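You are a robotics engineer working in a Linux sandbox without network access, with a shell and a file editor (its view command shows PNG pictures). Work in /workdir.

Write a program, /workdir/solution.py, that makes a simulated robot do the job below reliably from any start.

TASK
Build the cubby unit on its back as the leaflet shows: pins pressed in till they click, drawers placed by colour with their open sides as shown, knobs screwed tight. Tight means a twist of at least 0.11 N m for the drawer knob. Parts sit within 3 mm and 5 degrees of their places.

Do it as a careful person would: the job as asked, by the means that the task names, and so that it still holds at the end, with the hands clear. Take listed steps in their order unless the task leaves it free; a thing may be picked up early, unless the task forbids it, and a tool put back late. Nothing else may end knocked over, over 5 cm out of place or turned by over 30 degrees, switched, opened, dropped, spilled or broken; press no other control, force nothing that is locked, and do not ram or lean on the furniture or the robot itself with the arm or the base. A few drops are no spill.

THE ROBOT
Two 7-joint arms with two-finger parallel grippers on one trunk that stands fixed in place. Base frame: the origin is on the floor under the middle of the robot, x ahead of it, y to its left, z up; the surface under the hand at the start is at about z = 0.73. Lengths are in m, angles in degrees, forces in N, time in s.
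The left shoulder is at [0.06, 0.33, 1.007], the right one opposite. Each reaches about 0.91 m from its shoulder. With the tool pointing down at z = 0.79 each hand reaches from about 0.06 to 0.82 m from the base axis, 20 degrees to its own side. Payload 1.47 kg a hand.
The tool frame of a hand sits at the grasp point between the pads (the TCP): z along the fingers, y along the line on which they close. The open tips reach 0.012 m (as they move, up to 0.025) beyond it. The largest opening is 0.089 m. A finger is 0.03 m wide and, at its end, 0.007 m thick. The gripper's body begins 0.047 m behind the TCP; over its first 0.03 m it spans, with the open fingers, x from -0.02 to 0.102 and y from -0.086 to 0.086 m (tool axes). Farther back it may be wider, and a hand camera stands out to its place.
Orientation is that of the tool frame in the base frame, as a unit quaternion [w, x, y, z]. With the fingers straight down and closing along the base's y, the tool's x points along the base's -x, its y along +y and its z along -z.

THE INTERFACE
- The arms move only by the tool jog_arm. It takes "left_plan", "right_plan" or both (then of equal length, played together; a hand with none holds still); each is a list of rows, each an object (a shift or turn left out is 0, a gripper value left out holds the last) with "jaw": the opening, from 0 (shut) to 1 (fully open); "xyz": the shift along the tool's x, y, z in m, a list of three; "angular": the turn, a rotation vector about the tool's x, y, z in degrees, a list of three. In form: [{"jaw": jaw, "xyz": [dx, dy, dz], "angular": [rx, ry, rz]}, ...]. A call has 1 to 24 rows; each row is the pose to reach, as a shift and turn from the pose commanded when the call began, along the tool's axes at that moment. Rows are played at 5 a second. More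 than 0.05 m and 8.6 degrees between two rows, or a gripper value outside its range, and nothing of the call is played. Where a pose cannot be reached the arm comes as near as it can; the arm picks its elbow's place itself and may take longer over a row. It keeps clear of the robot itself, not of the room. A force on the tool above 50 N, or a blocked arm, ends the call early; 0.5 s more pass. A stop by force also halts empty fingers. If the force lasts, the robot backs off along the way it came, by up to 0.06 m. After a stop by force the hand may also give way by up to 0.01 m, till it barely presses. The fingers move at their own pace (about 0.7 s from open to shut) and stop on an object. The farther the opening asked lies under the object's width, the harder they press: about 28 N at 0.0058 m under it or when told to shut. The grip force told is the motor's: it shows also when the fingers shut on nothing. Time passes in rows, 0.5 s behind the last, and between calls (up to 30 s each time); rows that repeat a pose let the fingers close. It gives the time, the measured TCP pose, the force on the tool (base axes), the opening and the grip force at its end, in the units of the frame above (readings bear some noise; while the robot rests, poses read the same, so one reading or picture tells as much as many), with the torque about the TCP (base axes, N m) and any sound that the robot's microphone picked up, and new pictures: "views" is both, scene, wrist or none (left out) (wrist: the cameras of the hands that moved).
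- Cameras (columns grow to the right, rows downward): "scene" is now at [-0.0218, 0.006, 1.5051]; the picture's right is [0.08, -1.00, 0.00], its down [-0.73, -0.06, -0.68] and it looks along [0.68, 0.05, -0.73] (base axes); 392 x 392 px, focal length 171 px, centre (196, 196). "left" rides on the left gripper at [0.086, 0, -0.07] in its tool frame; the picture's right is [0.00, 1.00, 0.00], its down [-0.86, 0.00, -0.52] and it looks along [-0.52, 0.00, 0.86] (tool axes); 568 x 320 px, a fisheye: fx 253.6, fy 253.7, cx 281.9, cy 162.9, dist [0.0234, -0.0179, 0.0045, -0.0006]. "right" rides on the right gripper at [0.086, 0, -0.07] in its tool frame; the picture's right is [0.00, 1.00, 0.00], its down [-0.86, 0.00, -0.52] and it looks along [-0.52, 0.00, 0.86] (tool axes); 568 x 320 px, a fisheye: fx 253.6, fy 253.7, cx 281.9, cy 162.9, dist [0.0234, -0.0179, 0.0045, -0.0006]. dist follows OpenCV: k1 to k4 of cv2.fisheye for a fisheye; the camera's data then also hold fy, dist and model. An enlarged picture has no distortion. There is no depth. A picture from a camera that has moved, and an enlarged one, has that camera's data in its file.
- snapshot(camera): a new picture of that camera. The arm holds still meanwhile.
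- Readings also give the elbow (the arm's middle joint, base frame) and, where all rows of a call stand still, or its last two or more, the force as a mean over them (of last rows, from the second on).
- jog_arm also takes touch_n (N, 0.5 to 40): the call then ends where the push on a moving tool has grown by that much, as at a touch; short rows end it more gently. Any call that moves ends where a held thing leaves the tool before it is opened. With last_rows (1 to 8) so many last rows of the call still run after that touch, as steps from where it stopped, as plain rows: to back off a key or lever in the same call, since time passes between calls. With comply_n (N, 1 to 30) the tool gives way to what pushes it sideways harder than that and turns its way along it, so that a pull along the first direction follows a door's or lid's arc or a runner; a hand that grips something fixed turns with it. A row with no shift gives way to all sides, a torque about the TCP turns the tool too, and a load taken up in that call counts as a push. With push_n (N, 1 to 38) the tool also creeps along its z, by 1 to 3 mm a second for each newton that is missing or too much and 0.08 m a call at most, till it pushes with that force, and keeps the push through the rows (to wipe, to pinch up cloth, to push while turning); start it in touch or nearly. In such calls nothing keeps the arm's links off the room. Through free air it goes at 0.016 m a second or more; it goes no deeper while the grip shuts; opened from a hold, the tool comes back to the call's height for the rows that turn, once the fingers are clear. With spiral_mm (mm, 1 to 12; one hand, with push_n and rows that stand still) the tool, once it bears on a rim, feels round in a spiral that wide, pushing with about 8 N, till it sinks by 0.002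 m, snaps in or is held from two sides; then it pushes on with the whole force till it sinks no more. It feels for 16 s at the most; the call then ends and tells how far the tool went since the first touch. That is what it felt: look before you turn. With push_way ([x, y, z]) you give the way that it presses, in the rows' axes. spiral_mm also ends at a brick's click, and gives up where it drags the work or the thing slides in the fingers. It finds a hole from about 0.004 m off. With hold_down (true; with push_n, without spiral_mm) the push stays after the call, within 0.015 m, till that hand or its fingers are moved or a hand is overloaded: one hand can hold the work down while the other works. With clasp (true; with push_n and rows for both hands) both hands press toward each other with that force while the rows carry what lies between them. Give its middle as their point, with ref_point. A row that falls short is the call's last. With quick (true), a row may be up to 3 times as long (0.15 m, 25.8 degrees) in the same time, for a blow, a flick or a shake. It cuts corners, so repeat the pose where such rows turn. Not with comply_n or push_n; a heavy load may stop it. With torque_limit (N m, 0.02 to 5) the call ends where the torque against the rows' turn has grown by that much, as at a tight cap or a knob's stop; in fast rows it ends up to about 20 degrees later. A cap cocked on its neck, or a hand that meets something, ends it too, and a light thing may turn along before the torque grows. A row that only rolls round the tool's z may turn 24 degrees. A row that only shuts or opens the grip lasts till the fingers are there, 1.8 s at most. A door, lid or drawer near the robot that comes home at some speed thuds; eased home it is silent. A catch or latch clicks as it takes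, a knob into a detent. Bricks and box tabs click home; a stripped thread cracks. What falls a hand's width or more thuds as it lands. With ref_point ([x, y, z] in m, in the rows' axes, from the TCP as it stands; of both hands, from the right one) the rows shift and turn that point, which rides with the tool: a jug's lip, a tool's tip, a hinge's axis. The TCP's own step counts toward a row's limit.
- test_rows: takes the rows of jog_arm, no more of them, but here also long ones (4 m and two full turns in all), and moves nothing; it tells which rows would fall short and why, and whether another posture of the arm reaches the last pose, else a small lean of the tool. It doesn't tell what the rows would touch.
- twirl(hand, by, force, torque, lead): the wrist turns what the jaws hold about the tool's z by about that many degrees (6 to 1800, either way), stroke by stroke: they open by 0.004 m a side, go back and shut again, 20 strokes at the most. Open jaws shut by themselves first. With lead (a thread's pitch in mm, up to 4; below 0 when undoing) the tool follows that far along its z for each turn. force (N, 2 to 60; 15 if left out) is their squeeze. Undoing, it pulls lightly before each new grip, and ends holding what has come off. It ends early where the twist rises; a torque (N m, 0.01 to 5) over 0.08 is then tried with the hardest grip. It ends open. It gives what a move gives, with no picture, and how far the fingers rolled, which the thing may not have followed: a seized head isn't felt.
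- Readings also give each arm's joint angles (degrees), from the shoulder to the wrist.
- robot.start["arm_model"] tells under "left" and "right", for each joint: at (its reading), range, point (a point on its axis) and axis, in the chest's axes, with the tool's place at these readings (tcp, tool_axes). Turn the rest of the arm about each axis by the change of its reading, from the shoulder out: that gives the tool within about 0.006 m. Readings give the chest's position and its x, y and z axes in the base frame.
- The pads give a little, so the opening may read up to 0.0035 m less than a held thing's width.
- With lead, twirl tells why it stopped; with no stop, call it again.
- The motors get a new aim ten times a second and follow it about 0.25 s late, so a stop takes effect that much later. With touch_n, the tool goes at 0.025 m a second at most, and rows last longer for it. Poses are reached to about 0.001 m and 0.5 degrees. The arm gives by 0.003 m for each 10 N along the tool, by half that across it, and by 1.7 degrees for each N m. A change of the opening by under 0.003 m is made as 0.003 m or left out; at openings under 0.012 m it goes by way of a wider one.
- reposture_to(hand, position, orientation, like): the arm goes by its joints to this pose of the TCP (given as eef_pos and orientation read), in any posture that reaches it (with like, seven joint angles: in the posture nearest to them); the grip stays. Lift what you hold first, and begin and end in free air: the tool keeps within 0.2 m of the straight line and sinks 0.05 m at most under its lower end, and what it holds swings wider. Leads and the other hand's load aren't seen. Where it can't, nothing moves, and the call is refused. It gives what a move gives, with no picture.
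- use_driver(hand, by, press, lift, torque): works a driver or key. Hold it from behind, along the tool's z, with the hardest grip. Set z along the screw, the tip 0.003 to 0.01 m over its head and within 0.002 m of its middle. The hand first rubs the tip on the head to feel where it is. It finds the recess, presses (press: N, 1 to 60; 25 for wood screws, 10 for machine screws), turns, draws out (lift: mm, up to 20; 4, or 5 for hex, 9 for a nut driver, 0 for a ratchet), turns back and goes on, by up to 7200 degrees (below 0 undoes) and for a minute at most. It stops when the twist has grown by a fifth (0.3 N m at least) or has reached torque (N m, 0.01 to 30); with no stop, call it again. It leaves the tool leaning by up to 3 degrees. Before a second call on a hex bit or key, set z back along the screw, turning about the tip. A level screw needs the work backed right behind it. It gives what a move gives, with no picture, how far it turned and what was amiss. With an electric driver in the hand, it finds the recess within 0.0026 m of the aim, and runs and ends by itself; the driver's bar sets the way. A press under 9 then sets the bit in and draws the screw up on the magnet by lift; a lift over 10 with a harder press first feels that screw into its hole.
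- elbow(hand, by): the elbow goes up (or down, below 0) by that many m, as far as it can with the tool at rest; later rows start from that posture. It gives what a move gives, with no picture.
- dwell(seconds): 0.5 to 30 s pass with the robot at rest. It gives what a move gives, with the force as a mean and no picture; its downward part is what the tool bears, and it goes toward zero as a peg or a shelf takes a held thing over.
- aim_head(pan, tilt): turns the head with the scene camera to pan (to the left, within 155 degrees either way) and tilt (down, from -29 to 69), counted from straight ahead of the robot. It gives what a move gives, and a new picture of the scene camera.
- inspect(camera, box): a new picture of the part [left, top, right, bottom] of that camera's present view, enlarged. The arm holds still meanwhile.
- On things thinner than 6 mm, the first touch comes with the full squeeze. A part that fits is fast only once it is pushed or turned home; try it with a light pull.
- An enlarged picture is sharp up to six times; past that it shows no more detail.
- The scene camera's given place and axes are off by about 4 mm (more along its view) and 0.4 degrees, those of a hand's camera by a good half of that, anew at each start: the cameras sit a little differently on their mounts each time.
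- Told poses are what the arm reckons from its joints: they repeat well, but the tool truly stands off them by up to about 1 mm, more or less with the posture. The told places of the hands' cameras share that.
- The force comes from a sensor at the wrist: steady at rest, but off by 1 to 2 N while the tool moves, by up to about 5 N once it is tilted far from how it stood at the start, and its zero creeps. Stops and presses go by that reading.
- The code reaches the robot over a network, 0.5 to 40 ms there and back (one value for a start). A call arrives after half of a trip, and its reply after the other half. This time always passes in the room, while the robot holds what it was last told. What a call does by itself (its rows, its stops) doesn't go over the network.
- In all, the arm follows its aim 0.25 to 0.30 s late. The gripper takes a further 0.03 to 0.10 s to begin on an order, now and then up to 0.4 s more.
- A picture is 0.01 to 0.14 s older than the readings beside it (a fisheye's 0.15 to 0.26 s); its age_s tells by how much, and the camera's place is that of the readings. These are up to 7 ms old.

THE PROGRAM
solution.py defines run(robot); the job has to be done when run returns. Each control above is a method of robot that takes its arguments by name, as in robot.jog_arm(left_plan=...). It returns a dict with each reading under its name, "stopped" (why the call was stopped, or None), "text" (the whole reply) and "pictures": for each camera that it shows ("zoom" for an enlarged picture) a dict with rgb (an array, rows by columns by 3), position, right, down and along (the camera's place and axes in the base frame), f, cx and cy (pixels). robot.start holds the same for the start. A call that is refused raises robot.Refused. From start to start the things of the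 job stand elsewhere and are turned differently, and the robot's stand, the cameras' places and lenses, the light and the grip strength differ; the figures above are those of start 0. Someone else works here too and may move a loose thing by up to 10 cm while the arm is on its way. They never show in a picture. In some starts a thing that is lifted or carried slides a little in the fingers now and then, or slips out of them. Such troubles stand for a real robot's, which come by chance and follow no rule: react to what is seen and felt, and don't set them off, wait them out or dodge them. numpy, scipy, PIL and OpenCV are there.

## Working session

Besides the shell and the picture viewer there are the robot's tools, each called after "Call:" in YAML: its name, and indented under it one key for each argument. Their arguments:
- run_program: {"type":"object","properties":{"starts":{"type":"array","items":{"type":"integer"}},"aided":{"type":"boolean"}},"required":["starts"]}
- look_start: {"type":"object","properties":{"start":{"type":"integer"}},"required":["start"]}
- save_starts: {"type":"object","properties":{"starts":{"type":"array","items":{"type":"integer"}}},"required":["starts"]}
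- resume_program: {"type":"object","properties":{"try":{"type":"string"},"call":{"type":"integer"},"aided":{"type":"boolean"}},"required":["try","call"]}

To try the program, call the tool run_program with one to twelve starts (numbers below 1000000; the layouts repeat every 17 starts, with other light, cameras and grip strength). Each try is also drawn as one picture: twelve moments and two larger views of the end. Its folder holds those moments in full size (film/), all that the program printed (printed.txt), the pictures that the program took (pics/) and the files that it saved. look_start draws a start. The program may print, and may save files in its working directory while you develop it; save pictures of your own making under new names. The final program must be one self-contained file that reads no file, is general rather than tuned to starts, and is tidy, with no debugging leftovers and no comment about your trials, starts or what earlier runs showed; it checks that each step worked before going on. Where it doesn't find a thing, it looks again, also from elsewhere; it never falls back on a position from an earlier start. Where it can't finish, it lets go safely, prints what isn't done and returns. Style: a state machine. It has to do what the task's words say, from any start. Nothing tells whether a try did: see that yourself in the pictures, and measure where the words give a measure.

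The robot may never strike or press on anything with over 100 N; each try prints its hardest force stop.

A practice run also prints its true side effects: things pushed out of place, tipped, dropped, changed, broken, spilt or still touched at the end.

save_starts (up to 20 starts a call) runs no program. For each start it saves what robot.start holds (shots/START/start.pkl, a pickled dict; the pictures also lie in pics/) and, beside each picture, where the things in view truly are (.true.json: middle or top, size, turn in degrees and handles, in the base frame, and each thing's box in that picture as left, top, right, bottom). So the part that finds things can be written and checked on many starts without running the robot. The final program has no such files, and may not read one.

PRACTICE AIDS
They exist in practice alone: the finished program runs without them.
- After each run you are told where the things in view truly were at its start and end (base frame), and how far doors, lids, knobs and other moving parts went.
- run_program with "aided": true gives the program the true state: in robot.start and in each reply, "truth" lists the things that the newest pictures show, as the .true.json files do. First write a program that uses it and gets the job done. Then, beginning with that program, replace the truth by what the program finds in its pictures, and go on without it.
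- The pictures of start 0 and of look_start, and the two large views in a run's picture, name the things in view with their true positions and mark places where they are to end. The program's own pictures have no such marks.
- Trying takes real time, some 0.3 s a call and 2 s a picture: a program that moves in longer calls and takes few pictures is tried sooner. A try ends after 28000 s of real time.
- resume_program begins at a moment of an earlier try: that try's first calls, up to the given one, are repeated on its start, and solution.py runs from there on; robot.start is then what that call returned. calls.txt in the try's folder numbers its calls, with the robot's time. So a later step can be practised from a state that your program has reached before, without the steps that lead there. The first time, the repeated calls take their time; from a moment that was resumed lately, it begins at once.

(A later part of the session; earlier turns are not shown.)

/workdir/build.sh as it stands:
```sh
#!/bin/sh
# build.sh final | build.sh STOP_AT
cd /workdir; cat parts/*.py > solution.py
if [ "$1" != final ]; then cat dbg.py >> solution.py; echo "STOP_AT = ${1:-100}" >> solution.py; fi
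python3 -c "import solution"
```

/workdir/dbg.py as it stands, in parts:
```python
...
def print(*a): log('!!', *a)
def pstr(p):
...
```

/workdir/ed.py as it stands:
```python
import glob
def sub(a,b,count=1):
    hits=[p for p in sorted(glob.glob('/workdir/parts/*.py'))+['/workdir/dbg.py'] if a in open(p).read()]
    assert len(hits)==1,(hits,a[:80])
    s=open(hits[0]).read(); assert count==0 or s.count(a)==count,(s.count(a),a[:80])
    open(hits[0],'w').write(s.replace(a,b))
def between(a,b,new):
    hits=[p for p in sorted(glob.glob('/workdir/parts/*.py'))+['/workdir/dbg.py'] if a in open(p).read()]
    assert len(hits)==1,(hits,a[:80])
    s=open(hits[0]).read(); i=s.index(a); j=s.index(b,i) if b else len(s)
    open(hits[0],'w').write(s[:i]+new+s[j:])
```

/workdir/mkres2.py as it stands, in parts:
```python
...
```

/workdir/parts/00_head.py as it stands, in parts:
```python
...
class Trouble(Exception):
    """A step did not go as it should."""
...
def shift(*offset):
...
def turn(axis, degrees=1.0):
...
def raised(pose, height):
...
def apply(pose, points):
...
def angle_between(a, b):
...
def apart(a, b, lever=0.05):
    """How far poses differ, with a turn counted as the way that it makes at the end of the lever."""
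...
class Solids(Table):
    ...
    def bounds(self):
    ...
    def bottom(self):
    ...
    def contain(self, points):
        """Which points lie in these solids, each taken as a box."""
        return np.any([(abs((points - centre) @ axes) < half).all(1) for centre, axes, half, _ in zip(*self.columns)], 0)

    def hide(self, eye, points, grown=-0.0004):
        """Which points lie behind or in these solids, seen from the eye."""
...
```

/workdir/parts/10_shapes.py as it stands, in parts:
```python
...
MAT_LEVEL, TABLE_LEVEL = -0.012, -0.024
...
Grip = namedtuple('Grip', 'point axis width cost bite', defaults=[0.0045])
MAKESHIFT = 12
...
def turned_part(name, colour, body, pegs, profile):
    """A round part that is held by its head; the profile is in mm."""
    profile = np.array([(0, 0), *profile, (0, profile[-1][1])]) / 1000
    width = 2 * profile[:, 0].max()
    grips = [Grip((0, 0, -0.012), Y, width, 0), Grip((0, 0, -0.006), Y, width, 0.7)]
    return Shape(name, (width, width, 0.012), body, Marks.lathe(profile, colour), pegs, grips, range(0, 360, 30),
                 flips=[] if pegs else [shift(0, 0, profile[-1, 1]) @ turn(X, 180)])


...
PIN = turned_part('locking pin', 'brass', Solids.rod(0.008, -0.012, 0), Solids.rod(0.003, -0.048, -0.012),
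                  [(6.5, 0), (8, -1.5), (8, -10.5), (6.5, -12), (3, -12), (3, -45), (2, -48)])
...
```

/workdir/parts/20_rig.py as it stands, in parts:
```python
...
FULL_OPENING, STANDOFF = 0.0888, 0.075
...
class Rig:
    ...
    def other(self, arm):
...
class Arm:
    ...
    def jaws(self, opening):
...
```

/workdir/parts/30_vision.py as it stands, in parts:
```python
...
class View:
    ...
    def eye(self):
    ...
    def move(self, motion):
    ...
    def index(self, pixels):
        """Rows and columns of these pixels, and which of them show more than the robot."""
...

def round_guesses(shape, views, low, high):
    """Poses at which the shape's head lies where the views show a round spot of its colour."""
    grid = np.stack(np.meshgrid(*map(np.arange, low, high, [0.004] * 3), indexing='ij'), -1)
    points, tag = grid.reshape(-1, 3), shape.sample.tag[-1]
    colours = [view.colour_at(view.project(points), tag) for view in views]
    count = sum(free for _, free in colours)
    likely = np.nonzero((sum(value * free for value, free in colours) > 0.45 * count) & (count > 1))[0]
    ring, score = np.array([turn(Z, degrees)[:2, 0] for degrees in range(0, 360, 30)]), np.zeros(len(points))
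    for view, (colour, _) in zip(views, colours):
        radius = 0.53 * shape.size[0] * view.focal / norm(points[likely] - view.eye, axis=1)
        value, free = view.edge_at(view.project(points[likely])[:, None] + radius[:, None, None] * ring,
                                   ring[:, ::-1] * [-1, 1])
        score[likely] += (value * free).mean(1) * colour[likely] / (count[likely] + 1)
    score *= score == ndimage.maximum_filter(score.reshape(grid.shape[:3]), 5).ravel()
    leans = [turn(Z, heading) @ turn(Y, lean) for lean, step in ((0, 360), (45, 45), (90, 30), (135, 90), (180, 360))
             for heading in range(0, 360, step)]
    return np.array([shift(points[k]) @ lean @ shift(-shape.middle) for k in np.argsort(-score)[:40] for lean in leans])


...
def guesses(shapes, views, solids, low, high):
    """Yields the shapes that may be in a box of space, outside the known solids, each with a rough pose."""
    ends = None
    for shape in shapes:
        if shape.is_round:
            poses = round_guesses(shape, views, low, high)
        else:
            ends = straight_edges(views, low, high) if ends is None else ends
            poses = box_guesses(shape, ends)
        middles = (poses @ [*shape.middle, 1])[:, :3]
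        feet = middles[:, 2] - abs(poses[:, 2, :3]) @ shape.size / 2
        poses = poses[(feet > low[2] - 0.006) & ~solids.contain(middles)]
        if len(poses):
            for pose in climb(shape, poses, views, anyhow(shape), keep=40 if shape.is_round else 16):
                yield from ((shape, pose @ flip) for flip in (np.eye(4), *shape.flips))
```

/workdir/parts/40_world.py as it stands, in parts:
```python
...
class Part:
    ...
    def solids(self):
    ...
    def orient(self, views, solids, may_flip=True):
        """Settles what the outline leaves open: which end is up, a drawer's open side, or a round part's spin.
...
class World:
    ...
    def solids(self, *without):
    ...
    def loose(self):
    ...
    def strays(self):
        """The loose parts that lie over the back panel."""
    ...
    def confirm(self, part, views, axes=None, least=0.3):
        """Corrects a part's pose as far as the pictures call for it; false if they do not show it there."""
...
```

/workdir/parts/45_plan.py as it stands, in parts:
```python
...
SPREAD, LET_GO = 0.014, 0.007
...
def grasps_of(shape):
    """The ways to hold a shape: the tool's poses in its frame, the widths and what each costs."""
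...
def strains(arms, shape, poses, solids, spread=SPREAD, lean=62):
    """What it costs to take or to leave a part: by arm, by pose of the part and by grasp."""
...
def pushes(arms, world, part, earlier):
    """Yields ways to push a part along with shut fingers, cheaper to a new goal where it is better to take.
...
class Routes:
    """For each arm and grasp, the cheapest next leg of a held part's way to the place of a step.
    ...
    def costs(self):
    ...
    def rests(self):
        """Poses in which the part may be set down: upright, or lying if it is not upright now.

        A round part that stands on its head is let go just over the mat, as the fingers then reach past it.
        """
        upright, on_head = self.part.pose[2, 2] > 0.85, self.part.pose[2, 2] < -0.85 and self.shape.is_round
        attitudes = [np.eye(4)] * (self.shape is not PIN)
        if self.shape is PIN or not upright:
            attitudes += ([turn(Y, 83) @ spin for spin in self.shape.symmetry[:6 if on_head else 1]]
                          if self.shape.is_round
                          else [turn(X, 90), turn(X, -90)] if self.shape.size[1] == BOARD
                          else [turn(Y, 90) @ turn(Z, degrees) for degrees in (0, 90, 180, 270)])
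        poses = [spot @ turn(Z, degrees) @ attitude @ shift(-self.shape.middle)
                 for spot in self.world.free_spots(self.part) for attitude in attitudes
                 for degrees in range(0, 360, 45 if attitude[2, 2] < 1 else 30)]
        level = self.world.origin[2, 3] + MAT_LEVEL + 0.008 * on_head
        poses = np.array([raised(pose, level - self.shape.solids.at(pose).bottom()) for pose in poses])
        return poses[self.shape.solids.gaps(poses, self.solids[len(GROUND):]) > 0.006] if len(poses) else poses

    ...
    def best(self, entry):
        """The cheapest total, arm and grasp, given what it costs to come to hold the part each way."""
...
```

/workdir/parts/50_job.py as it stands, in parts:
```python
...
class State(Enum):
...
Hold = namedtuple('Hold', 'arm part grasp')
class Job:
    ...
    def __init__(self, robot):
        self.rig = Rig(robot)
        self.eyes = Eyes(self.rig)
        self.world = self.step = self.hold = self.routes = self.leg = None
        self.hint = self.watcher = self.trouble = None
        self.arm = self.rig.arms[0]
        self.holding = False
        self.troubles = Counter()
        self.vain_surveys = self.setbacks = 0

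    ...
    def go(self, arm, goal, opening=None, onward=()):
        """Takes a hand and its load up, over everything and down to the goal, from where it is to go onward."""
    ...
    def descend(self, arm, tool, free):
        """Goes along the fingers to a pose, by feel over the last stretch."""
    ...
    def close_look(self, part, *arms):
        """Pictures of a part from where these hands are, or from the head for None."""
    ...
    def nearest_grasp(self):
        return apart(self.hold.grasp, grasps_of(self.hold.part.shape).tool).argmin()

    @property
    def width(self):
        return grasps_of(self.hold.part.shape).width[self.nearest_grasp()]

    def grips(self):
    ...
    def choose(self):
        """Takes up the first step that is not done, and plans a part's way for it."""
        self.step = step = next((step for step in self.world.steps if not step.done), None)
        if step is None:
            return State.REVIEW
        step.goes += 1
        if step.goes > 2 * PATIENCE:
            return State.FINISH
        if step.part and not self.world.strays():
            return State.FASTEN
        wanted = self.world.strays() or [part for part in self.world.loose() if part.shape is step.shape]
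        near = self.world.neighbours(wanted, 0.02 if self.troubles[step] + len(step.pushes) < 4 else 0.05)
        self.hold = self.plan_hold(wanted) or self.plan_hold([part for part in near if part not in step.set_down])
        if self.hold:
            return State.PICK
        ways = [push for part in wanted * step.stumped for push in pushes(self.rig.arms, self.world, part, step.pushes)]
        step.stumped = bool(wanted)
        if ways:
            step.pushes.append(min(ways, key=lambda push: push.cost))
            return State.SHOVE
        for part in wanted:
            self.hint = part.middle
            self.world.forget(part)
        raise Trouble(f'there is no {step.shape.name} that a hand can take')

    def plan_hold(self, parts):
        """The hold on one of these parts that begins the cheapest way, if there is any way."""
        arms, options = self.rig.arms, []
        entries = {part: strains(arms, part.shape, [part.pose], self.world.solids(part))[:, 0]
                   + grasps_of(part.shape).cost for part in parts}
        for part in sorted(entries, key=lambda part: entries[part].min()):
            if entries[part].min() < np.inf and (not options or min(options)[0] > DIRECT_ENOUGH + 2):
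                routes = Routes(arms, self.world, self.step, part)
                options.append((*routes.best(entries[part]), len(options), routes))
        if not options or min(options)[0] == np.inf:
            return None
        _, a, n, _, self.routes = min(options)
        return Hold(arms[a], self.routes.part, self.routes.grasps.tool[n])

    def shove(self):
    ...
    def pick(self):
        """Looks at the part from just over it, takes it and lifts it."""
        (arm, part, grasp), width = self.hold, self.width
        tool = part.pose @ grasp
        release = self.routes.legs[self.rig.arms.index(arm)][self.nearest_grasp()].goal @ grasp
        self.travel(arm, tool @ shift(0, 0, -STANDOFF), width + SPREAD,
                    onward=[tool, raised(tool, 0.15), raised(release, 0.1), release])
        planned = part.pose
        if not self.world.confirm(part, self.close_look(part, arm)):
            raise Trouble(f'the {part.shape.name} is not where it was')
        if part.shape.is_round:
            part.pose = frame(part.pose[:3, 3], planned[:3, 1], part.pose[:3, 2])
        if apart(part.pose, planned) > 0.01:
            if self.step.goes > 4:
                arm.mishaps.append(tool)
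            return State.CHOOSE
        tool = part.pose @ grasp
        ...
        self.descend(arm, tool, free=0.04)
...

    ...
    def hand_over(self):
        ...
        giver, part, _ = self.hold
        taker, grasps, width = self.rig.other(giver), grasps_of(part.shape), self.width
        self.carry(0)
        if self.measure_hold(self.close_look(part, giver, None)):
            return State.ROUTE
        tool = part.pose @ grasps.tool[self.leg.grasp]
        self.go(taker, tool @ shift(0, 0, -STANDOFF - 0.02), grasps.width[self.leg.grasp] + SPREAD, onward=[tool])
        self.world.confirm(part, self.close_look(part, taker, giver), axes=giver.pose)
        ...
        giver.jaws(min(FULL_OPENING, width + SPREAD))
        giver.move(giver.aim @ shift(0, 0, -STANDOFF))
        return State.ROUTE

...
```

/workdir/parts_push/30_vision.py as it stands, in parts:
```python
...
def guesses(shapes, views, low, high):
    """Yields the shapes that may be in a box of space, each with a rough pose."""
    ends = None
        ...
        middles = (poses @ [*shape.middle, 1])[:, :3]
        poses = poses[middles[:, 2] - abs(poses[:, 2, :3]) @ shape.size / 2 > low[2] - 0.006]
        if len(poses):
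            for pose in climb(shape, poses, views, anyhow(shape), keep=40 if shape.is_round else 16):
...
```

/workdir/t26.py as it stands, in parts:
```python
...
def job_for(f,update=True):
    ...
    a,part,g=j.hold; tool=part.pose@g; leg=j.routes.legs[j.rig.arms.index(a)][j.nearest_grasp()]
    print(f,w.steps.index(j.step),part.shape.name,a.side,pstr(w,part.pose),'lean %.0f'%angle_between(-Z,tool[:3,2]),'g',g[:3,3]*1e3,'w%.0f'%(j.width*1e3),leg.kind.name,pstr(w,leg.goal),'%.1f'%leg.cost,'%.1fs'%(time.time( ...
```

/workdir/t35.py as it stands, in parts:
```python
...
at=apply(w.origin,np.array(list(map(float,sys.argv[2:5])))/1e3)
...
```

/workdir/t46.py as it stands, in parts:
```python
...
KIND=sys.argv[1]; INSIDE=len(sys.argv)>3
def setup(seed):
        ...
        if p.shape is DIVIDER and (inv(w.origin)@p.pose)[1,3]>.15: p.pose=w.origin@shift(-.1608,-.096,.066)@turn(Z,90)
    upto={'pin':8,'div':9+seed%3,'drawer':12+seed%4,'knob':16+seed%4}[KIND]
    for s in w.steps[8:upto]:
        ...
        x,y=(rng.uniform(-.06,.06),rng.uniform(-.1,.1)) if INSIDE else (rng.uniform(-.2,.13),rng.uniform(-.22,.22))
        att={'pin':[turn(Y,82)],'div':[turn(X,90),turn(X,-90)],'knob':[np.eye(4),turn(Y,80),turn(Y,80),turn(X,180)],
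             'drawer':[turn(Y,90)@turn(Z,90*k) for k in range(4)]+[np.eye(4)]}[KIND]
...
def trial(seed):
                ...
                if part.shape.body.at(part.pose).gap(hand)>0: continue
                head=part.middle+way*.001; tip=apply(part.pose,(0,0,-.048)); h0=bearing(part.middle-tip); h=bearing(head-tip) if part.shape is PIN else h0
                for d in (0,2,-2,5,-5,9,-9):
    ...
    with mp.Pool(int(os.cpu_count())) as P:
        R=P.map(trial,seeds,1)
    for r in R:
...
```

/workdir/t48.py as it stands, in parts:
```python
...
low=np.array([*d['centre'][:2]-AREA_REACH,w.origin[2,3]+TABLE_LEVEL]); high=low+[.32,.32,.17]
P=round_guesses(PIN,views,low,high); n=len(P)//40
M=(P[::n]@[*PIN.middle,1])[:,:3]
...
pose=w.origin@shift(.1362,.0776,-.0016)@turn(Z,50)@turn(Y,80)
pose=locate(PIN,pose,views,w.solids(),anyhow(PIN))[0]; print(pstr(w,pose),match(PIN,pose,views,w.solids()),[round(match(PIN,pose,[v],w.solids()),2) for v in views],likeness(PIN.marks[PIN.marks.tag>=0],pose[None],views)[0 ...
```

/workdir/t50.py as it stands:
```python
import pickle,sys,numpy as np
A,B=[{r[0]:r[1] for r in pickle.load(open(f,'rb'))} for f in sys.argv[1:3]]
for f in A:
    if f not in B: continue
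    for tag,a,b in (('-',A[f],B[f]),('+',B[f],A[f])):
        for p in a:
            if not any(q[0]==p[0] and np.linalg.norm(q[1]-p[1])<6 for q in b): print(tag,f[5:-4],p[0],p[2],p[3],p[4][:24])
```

View /workdir/tmp/a.png

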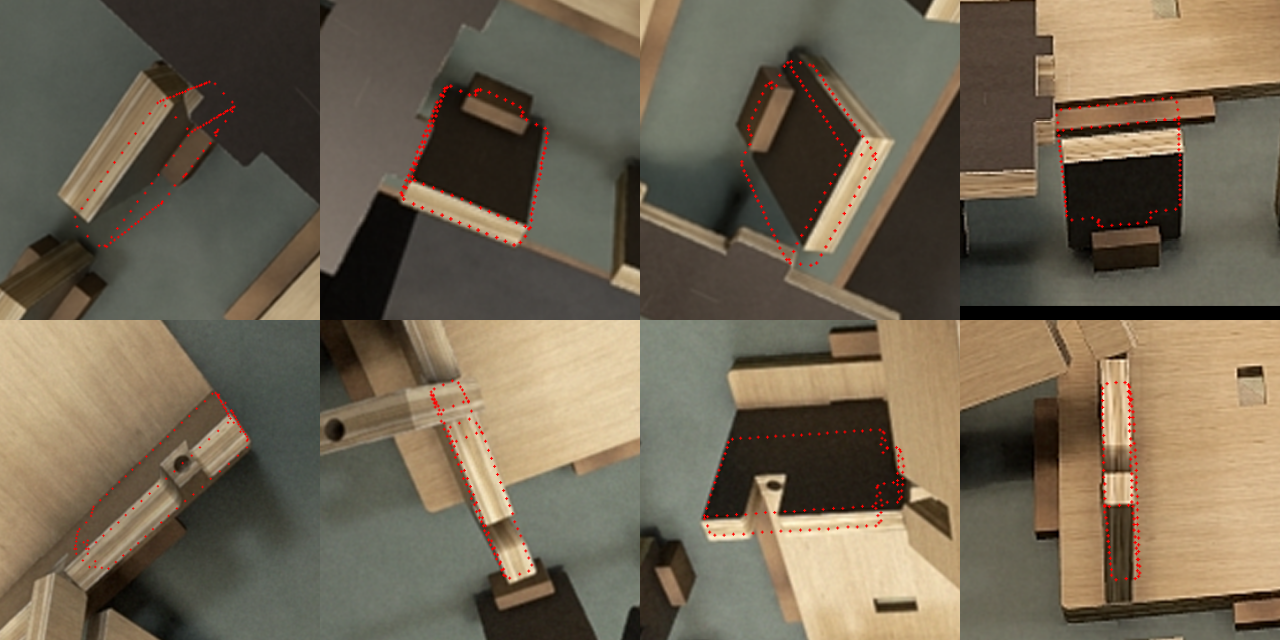

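```bash
cd /workdir && python - <<'E'
from ed import *
sub('''    """Yields the shapes that may be in a box of space, outside the known solids, each with a rough pose."""''','''    """Yields the shapes that may be in a box of space, each with a rough pose."""''')
sub('''        feet = middles[:, 2] - abs(poses[:, 2, :3]) @ shape.size / 2
        poses = poses[(feet > low[2] - 0.006) & ~solids.contain(middles)]
''','''        poses = poses[middles[:, 2] - abs(poses[:, 2, :3]) @ shape.size / 2 > low[2] - 0.006]
''')
sub("poses = round_guesses(shape, views, low, high)","poses = round_guesses(shape, views, solids, low, high)")
sub('''def round_guesses(shape, views, low, high):
    """Poses at which the shape's head lies where the views show a round spot of its colour."""''','''def round_guesses(shape, views, solids, low, high):
    """Poses at which the shape's head lies outside the solids, where the views show a round spot of its colour."""''')
sub('''    ring, score = np.array([turn(Z''','''    likely = likely[~solids.contain(points[likely])]
    ring, score = np.array([turn(Z''')
sub("(45, 45), (90, 30), (135, 90)","(45, 45), (82, 15), (135, 90)")
sub('''    return np.array([shift(points[k]) @ lean @ shift(-shape.middle) for k in np.argsort(-score)[:40] for lean in leans])
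''','''    poses = np.array([shift(points[k]) @ lean @ shift(-shape.middle) for k in np.argsort(-score)[:40] for lean in leans])
    return poses[shape.solids.at(poses).bounds()[0][:, 2].reshape(len(poses), -1).min(1) > low[2] - 0.006]
''')
E
sed -i 's/round_guesses(PIN,views,low,high)/round_guesses(PIN,views,w.solids(),low,high)/' t48.py
python - <<'E'
import glob,pickle,numpy as np
L=open('/workdir/tmp/reg.txt').read().split()
print(len(L))
E
(python t49.py parts tmp/new.pkl tmp/reg.txt; python t50.py tmp/old.pkl tmp/new.pkl | grep -v "yellow drawer") 2>&1 | tail -40;  python t35.py 042_start7/u189 136 77 -3
```

```text
154
154 158 cpu 335.6175397069999
+ 041_start109/u100 locking pin [-109.4  -81.3   -1. ] y40 t79.5 0.36 ERR[-0.2  2.5  3.1] ty16
+ 041_start111/u218 knob [ 15.9 104.6  37.3] y-89 t88.5 0.32 
- 041_start111/u338 knob [198.7  17.9   3.4] y-138 t59.0 0.28 
+ 042_start7/u189 locking pin [135.6  77.6  -2.6] y52 t79.6 0.37 
+ 042_start7/u193 locking pin [136.1  77.5  -2.7] y51 t79.6 0.36 
- 042_start7/u732 locking pin [206.5 146.1  42.4] y-146 t56.5 0.28 
+ 042_start7/u844 locking pin [136.2  77.4  -2.6] y51 t78.8 0.39 
+ 042_start9/u188 locking pin [ 82.4 206.8  -2.7] y47 t81.0 0.51 ERR[4.1 1.6 2.3] ty-46.0
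locking pin [135.7  77.6  -2.5] y-14 t79.4  overlap 2.3 gap -2.3 m 0.37
missing {}
```

```bash
cd /workdir && cat > t43.py <<'E'
from t26 import *
j,views=job_for('runs/%s.pkl'%sys.argv[1]); w=j.world; arms=j.rig.arms
step=next(s for s in w.steps if not s.done)
part=(w.strays() or [p for p in w.loose() if p.shape is step.shape])[0]
print(pstr(w,part.pose),'direct',(strains(arms,part.shape,[part.pose],w.solids(part))+grasps_of(part.shape).cost).min())
for p in sorted(pushes(arms,w,part,[]),key=lambda p:p.cost)[:6]: print('%.1f'%p.cost,p.arm.side,(apply(inv(w.origin),p.goal)*1e3).round(),pstr(w,p.start))
E
python t43.py 042_start7/u189; python t43.py 042_start10/u147; grep -n -A3 "^3238.3 !!" runs/042_start7/log.txt | cut -c1-120 | head;  grep -n "^4451.4 !!" runs/042_start7/log.txt | cut -c1-120
```

```text
[135.6  77.6  -2.6] y52 t79.6 direct inf
0.9 left [132. -27.  -4.] [124.  102.6  20.6] y0 t180.0
1.0 right [145. -26.  -4.] [137.1  96.9  24.1] y97 t162.0
2.1 left [132. 133.  -4.] [124.   43.2  20.6] y0 t180.0
2.2 left [132.  13.  -4.] [124.  102.6  20.6] y0 t180.0
2.2 left [140.  13.  -4.] [124.2 131.   21.6] y-83 t162.0
2.6 left [136.  43.  -4.] [124.2 131.   21.6] y-83 t162.0
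[-56.7 157.4 -12. ] y180 t180.0 direct 6.35373041196066
53.5 left [-78. 136.  -6.] [-30.1 183.9  19.4] y45 t144.0
53.5 left [-78. 136.  -6.] [-30.2 184.   19.4] y45 t144.0
433:3238.3 !! CHOOSE: there is no locking pin that a hand can take
434-3238.3 RECOVER #2223
435-3238.3 SURVEY #2223
436-3249.5    #2229 reposture_to {'like': [28.39119017945446, 0.0, 0.0, 110.0, 0.0, 70.0, -108.19716350761367]}  [] tcp 
544:4451.4 !! CHOOSE: there is no locking pin that a hand can take
```

```bash
cd /workdir && python - <<'E'
from ed import *
sub("        step.stumped = bool(wanted)\n","        step.stumped |= bool(wanted)\n")
sub('''        """Poses in which the part may be set down: upright, or lying if it is not upright now.

        A round part that stands on its head is let go just over the mat, as the fingers then reach past it.
''','''        """Poses in which the part may be set down: upright, or lying if it is not upright now.

        A round part that stands on its head may stay so. It is let go just over the mat, as the fingers reach past it.
''')
sub("attitudes = [np.eye(4)] * (self.shape is not PIN)","attitudes = [np.eye(4)] * (self.shape is not PIN) + [turn(X, 180)] * int(on_head)")
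s=open('t46.py').read()
s=s.replace("upto={'pin':8,","upto={'pin':8,'head':8,").replace("att={'pin':[turn(Y,82)],","att={'pin':[turn(Y,82)],'head':[turn(X,180)],").replace("if part.shape is PIN else h0","if KIND=='pin' else h0")
open('t46.py','w').write(s)
E
python t26.py 042_start10/u147; (time timeout 560 python t46.py head "range(40)") 2>&1 | tail; python - <<'E'
from t26 import *
# on its head at a free spot: which leg is planned?
j,views=job_for('runs/042_start10/u147.pkl'); w=j.world
for _ in range(3):
    j.choose(); a,part,g=j.hold; leg=j.routes.legs[j.rig.arms.index(a)][j.nearest_grasp()]
    print(pstr(w,part.pose),'lean %.0f'%angle_between(-Z,(part.pose@g)[:3,2]),leg.kind.name,pstr(w,leg.goal),'lean %.0f'%angle_between(-Z,(leg.goal@g)[:3,2]),'%.1f'%leg.cost)
    if leg.kind is State.FIT: break
    part.pose=raised(leg.goal,w.origin[2,3]+MAT_LEVEL-part.shape.solids.at(leg.goal).bottom()); part.orient([],None,may_flip=False)
E
```

```text
042_start10/u147 8 locking pin left [-56.7 157.4 -12. ] y180 t180.0 lean 45 g [ -3.9   6.7 -33.9] w16 SET_DOWN [100.  200.   -4.1] y-90 t180.0 32.9 7.6s
34 direct; 40 of 40 []

real	3m7.464s
user	6m7.736s
sys	0m2.698s
[-56.7 157.4 -12. ] y180 t180.0 lean 45 SET_DOWN [100.  200.   -4.1] y-90 t180.0 lean 45 32.9
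[100.  200.  -12.1] y180 t180.0 lean 0 SET_DOWN [100.  200.   -4.1] y180 t180.0 lean 0 30.3
[100.  200.  -12.1] y180 t180.0 lean 0 SET_DOWN [100.  200.   -4.1] y180 t180.0 lean 0 30.3
```

```bash
cd /workdir && cat > t52.py <<'E'
from t26 import *
j,views=job_for('runs/042_start10/u147.pkl'); w=j.world; arms=j.rig.arms
j.step=step=next(s for s in w.steps if not s.done)
part=[p for p in w.loose() if p.shape is PIN][0]
for xy in ((.1,.2),(-.05,.22),(-.13,-.2)):
    part.pose=w.origin@shift(*xy,-.012)@turn(X,180); part.orient([],None,may_flip=False)
    G=grasps_of(PIN); e=strains(arms,PIN,[part.pose],w.solids(part))[:,0]+G.cost
    lean=angle_between(-Z,(part.pose@G.tool)[:,:3,2]).round()
    print(xy,{int(l):round(e[:,lean==l].min(),1) for l in sorted(set(lean)) if l<65})
    R=Routes(arms,w,step,part); t,a,n=R.best(e); T=e+R.costs()
    for kind in ('lying','head'):
        c=[(round(T[a,n],1),lean[n],G.tool[n][:3,3].round(3).tolist()) for a in (0,1) for n in range(len(lean)) if R.legs[a][n].kind and np.isfinite(T[a,n]) and (R.legs[a][n].goal[2,2]<-.9)==(kind=='head')]
        print('  ',kind,min(c,default=None))
E
python t52.py
```

```text
(0.1, 0.2) {0: 0.4, 15: 1.5, 30: 3.4, 45: 4.9, 60: 6.8}
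   lying None
   head (30.6, 0.0, [0.0, 0.0, -0.033])
(-0.05, 0.22) {0: 0.4, 15: 1.5, 30: 3.4, 45: 4.9, 60: 6.8}
   lying None
   head (30.6, 0.0, [-0.0, 0.0, -0.033])
(-0.13, -0.2) {0: 2.7, 15: 2.3, 30: 3.7, 45: inf, 60: inf}
   lying None
   head (33.3, 15.0, [-0.004, 0.0, -0.035])
```

```bash
cd /workdir && cat > t53.py <<'E'
from t26 import *
exec(open('parts/45_plan.py').read().replace(" + [turn(X, 180)] * int(on_head)",""))
j,views=job_for('runs/042_start10/u147.pkl'); w=j.world; arms=j.rig.arms
j.step=step=next(s for s in w.steps if not s.done)
part=[p for p in w.loose() if p.shape is PIN][0]
for xy in ((.1,.2),(-.05,.22)):
    part.pose=w.origin@shift(*xy,-.012)@turn(X,180); part.orient([],None,may_flip=False)
    G=grasps_of(PIN); e=strains(arms,PIN,[part.pose],w.solids(part))[:,0]+G.cost
    lean=angle_between(-Z,(part.pose@G.tool)[:,:3,2]).round()
    R=Routes(arms,w,step,part); t,a,n=R.best(e); T=e+R.costs()
    print(xy,t,lean[n],e[a,n],G.tool[n][:3,3],pstr(w,R.legs[a][n].goal),angle_between(-Z,(R.legs[a][n].goal@G.tool[n])[:3,2]))
    print({int(l):(round(e[:,lean==l].min(),1),round(R.costs()[:,lean==l].min(),1),round(T[:,lean==l].min(),1)) for l in sorted(set(lean)) if l<95})
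E
python t53.py
```

```text
(0.1, 0.2) inf 180.0 inf [0. 0. 0.] [-62.4 -99.7  96. ] y30 t0.0 0.0
{0: (0.4, inf, inf), 15: (1.5, inf, inf), 30: (3.4, inf, inf), 45: (4.9, 19.2, inf), 60: (6.8, 17.5, inf), 75: (inf, 15.2, inf), 90: (inf, 14.2, inf)}
(-0.05, 0.22) inf 180.0 inf [0. 0. 0.] [-62.4 -99.7  96. ] y30 t0.0 0.0
{0: (0.4, inf, inf), 15: (1.5, inf, inf), 30: (3.4, inf, inf), 45: (4.9, 19.2, inf), 60: (6.8, 17.5, inf), 75: (inf, 15.2, inf), 90: (inf, 14.2, inf)}
```

```bash
cd /workdir && python - <<'E'
from ed import *
sub("A round part that stands on its head may stay so. It is let go just over the mat, as the fingers reach past it.","A round part that stands on its head is let go just over the mat, as the fingers then reach past it.")
sub(" + [turn(X, 180)] * int(on_head)","")
sub('''    """A round part that is held by its head; the profile is in mm."""''','''    """A round part that is held by its head, or at need by its shaft; the profile is in mm."""''')
sub('''    grips = [Grip((0, 0, -0.012), Y, width, 0), Grip((0, 0, -0.006), Y, width, 0.7)]
''','''    grips = [Grip((0, 0, -0.012), Y, width, 0), Grip((0, 0, -0.006), Y, width, 0.7)]
    if pegs:
        grips.append(Grip(pegs.centre[0], Y, 2 * pegs.half[0, 0], MAKESHIFT, 0.003))
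''')
E
python t53.py; python t26.py 042_start10/u147; (time timeout 500 python t46.py head "range(30)") 2>&1 | tail
```

```text
(0.1, 0.2) 35.84156441978749 60.0 16.591651417802822 [ 0.  0. -0.] [-20.  194.    5.4] y12 t83.0 36.98586914230203
{0: (0.4, inf, inf), 15: (1.5, inf, inf), 30: (3.4, inf, inf), 45: (4.9, 19.2, 37.2), 60: (6.8, 17.5, 35.8), 75: (inf, 15.2, inf), 90: (inf, 14.2, inf)}
(-0.05, 0.22) 35.85003124775974 60.0 16.600118245775096 [ 0.  0. -0.] [-20.  194.    5.4] y4 t83.0 36.98586914230202
{0: (0.4, inf, inf), 15: (1.5, inf, inf), 30: (3.4, inf, inf), 45: (4.9, 19.2, 36.8), 60: (6.8, 17.5, 35.9), 75: (inf, 15.2, inf), 90: (inf, 14.2, inf)}
042_start10/u147 8 locking pin left [-56.7 157.4 -12. ] y180 t180.0 lean 60 g [ -9.5  16.4 -40.9] w6 SET_DOWN [-20.  194.    5.4] y-4 t83.0 19.2 7.5s

real	8m20.013s
user	0m0.379s
sys	0m0.041s
```

```bash
cd /workdir && sed -i 's/R=P.map(trial,seeds,1)/R=[print(r[0],r[1]," ".join(r[2]),r[3],flush=True) or r if r[2]!=["OK"] else r for r in P.imap(trial,seeds)]/; s/        if r\[2\]\[-1\]!=.OK. or len(r\[2\])>5: print.*/        pass/' t46.py && (time timeout 400 python t46.py head "range(16)") 2>&1 | tail -16
```

```text
2 [-113.7  -88.7  -12. ] y180 t180.0 T p99 p65 OK 54
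3 [  -7.9 -178.6  -12. ] y180 t180.0 n:gre T p100 p99 p30 n:kno n:kno p97 OK 145
4 [111.2   5.  -12. ] y180 t180.0 T p106 OK 37
10 [ 115.5 -128.6  -12. ] y180 t180.0 T p37 n:blu p97 p103 p105 p103 n:red p105 p103 p106 p103 p105 p101 p106 p106 213
14 [120.5 -88.6 -12. ] y180 t180.0 T p106 p106 OK 52
11 direct; 15 of 16 [10]

real	6m2.508s
user	9m25.528s
sys	0m37.467s
```

```bash
cd /workdir && python - <<'E'
from ed import *
sub('''        return apart(self.hold.grasp, grasps_of(self.hold.part.shape).tool).argmin()

    @property
    def width(self):
        return grasps_of(self.hold.part.shape).width[self.nearest_grasp()]
''','''        grasps = grasps_of(self.hold.part.shape)
        return (apart(self.hold.grasp, grasps.tool) + (grasps.width != self.width)).argmin()
''')
sub("self.world = self.step = self.hold = self.routes = self.leg = None","self.world = self.step = self.hold = self.width = self.routes = self.leg = None")
sub('''        _, a, n, _, self.routes = min(options)
''','''        _, a, n, _, self.routes = min(options)
        self.width = self.routes.grasps.width[n]
''')
sub('''        taker, grasps, width = self.rig.other(giver), grasps_of(part.shape), self.width
''','''        taker, grasps = self.rig.other(giver), grasps_of(part.shape)
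        grasp, width = grasps.tool[self.leg.grasp], grasps.width[self.leg.grasp]
''')
between("        tool = part.pose @ grasps.tool[self.leg.grasp]\n","        giver.move(giver.aim @ shift(0, 0, -STANDOFF))",'''        tool = part.pose @ grasp
        self.go(taker, tool @ shift(0, 0, -STANDOFF - 0.02), width + SPREAD, onward=[tool])
        self.world.confirm(part, self.close_look(part, taker, giver), axes=giver.pose)
        self.descend(taker, part.pose @ grasp, free=0.05)
        taker.jaws(0)
        if abs(taker.opening - width) > 0.0045:
            taker.jaws(width + SPREAD)
            taker.move(taker.aim @ shift(0, 0, -STANDOFF))
            raise Trouble('the other hand missed the part')
        opening = min(FULL_OPENING, self.width + SPREAD)
        self.hold, self.width, self.arm = Hold(taker, part, grasp), width, taker
        giver.jaws(opening)
''')
E
grep -n "self.width" parts/*.py | cut -c1-150; awk 'length>120{print FILENAME": "FNR}' parts/*.py; grep -n "^ 952.5\|^ 933.6" -A1 runs/042_start10/log.txt | cut -c1-120; ls shots | tr '\n' ' ' | cut -c1-200
```

```text
parts/50_job.py:46:        self.world = self.step = self.hold = self.width = self.routes = self.leg = None
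parts/50_job.py:231:        return (apart(self.hold.grasp, grasps.tool) + (grasps.width != self.width)).argmin()
parts/50_job.py:234:        return abs(self.hold.arm.opening - self.width) < 0.0045
parts/50_job.py:361:        self.width = self.routes.grasps.width[n]
parts/50_job.py:376:        (arm, part, grasp), width = self.hold, self.width
parts/50_job.py:446:        self.withdraw(arm, self.width + SPREAD)
parts/50_job.py:472:        opening = min(FULL_OPENING, self.width + SPREAD)
parts/50_job.py:473:        self.hold, self.width, self.arm = Hold(taker, part, grasp), width, taker
parts/50_job.py:501:            self.withdraw(arm, self.width + LET_GO)
parts/50_job.py:629:        self.withdraw(arm, self.width + LET_GO)
parts/00_head.py: 180
parts/30_vision.py: 359
216: 933.6   update [139, 140, 141, 142] [-63.4 167.2  19.9] y-0 t0.0 cpu 1 missing {}
217: 933.6   update [139, 140, 141, 142] [-63.4 167.2  19.9] y-0 t0.0 cpu 2 missing {}
218: 933.6     + locking pin 0.36 [-56.4 157.9 -12. ] y180 t180.0 
219: 952.5   update [143, 144, 145, 146] [ 0. -0. 60.] y-0 t0.0 cpu 1 missing {}
220: 952.5 !! CHOOSE: there is no locking pin that a hand can take
221: 952.5 RECOVER #661
222: 952.5 SURVEY #661
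223- 970.3    #667 reposture_to {'like': [36.02757015222589, 0.0, 0.0, 110.0, 0.0, 70.0, -99.24673868703753]}  [] tcp [-
0 1 10 11 12 13 14 15 16 2 3 30 31 33 34 4 44 5 51 52 53 54 55 56 58 59 6 7 72 74 78 79 8 9 90 
```

```bash
cd /workdir && python - <<'E'
from ed import *
sub('''        return np.any([(abs((points - centre) @ axes) < half).all(1) for centre, axes, half, _ in zip(*self.columns)], 0)
''','''        return np.any([(abs((points - centre) @ axes) < half).all(1)
                       for centre, axes, half in zip(self.centre, self.axes, self.half)], 0)
''')
sub('''    poses = np.array([shift(points[k]) @ lean @ shift(-shape.middle) for k in np.argsort(-score)[:40] for lean in leans])
''','''    spots = points[np.argsort(-score)[:40]]
    poses = np.array([shift(spot) @ lean @ shift(-shape.middle) for spot in spots for lean in leans])
''')
E
awk 'length>120{print FILENAME": "FNR}' parts/*.py; python mkres2.py 042_start10 u143 9 'MAX_TROUBLES = 6'; sed -n 660,663p runs/042_start10/calls.txt | cut -c1-140
```

```text
660 952.5 s jog_arm
661 952.5 s inspect
662 961.4 s test_rows
663 966.0 s jog_arm
```

Call:
resume_program:
  try: "042_start10"
  call: 661
  aided: true

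```text
start 10: the program ran to its end; ended at 1147 s after 132 calls; force stops 0; side effects: none; picture: runs/043_start10/film.png
truly, at the start (base frame, m): side panel middle [0.44, 0.22, 0.781], turned 0.0 degrees; side panel middle [0.5, 0.22, 0.781], turned 0.0 degrees; shelf board middle [0.56, 0.25, 0.777], turned -90.0 degrees; shelf board middle [0.62, 0.25, 0.777], turned -90.0 degrees; shelf board middle [0.68, 0.25, 0.777], turned -90.0 degrees; divider middle [0.43, 0.045, 0.781], turned 0.0 degrees; divider middle [0.43, -0.05, 0.781], turned 0.0 degrees; divider middle [0.43, -0.145, 0.781], turned 0.0 degrees; small red drawer middle [0.677, -0.384, 0.786], turned 18.0 degrees; small yellow drawer middle [0.562, -0.394, 0.786], turned 83.0 degrees; small blue drawer middle [0.706, -0.232, 0.786], turned 16.0 degrees; small green drawer middle [0.549, -0.257, 0.786], turned 177.0 degrees; drawer knob middle [0.469, -0.163, 0.753], turned -62.0 degrees; locking pin middle [0.399, -0.153, 0.766], turned -155.0 degrees; drawer knob middle [0.47, -0.32, 0.753], turned -93.0 degrees; locking pin middle [0.408, -0.287, 0.766], turned 24.0 degrees
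truly, at the end (base frame, m): side panel middle [0.591, -0.151, 0.785], turned -90.0 degrees; side panel middle [0.591, 0.049, 0.785], turned 90.0 degrees; shelf board middle [0.527, -0.051, 0.789], turned 90.0 degrees; shelf board middle [0.655, -0.051, 0.789], turned -90.0 degrees; shelf board middle [0.591, -0.051, 0.789], turned 90.0 degrees; divider middle [0.43, 0.045, 0.781], turned 0.0 degrees; divider middle [0.43, -0.05, 0.781], turned 0.0 degrees; divider middle [0.43, -0.145, 0.781], turned 0.0 degrees; small red drawer middle [0.677, -0.384, 0.786], turned 18.0 degrees; small yellow drawer middle [0.562, -0.394, 0.786], turned 83.0 degrees; small blue drawer middle [0.471, 0.129, 0.786], turned -150.0 degrees; small green drawer middle [0.549, -0.257, 0.786], turned 177.0 degrees; drawer knob middle [0.469, -0.163, 0.753], turned -62.0 degrees; locking pin middle [0.527, 0.049, 0.812], turned 146.0 degrees; drawer knob middle [0.47, -0.32, 0.753], turned -93.0 degrees; locking pin middle [0.655, -0.151, 0.812], turned 24.0 degrees
done 9 troubles 0
```

```bash
cd /workdir && grep "STEP\|leg\|!!\|  + \|PUSH\|snap" runs/043_start10/log.txt | cut -c1-150; ./build.sh final && cp solution.py cand_0220.py && python -m pyflakes solution.py 2>&1 | head -5; wc -l solution.py
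```

```text
 952.5 STEP 8 locking pin left [-56.4 157.9 -12. ] y180 t180.0 lean 60 roll -118 g [ -9.5  16.4 -40.9] w6 SET_DOWN 19.2 cpu 8.9
 974.5   leg SET_DOWN [-20.  194.    5.4] y-4 t83.0 19.2
1010.7     + locking pin 0.45 [-19.5 196.6  -2.7] y-90 t80.7 
1033.0 STEP 8 locking pin left [-19.5 196.6  -2.7] y-90 t80.7 lean 6 roll 111 g [-20.3   0.   -6.6] w16 SET_DOWN 18.8 cpu 1.9
1045.8   leg SET_DOWN [-20.  206.   -2.6] y90 t83.0 18.8
1073.2     + locking pin 0.41 [-21.3 205.9  -4. ] y89 t82.9 
1094.0 STEP 8 locking pin left [-21.3 205.9  -4. ] y89 t82.9 lean 53 roll -94 g [-19.2   0.    7.2] w16 FIT 3.2 cpu 2.2
1108.4   leg FIT [-62.4 -99.7  96. ] y-120 t0.0 3.2
1139.0    #124 jog_arm {'touch_n': 28} stopped in row 19 (right hand): touch ['heard: snap'] tcp [ -63.2 -100.   106.3] w0.0
1147.3 !! Not done: divider, divider, divider, green drawer, blue drawer, yellow drawer, red drawer, knob, knob, knob, knob.
python3.13: No module named pyflakes
2167 solution.py
```

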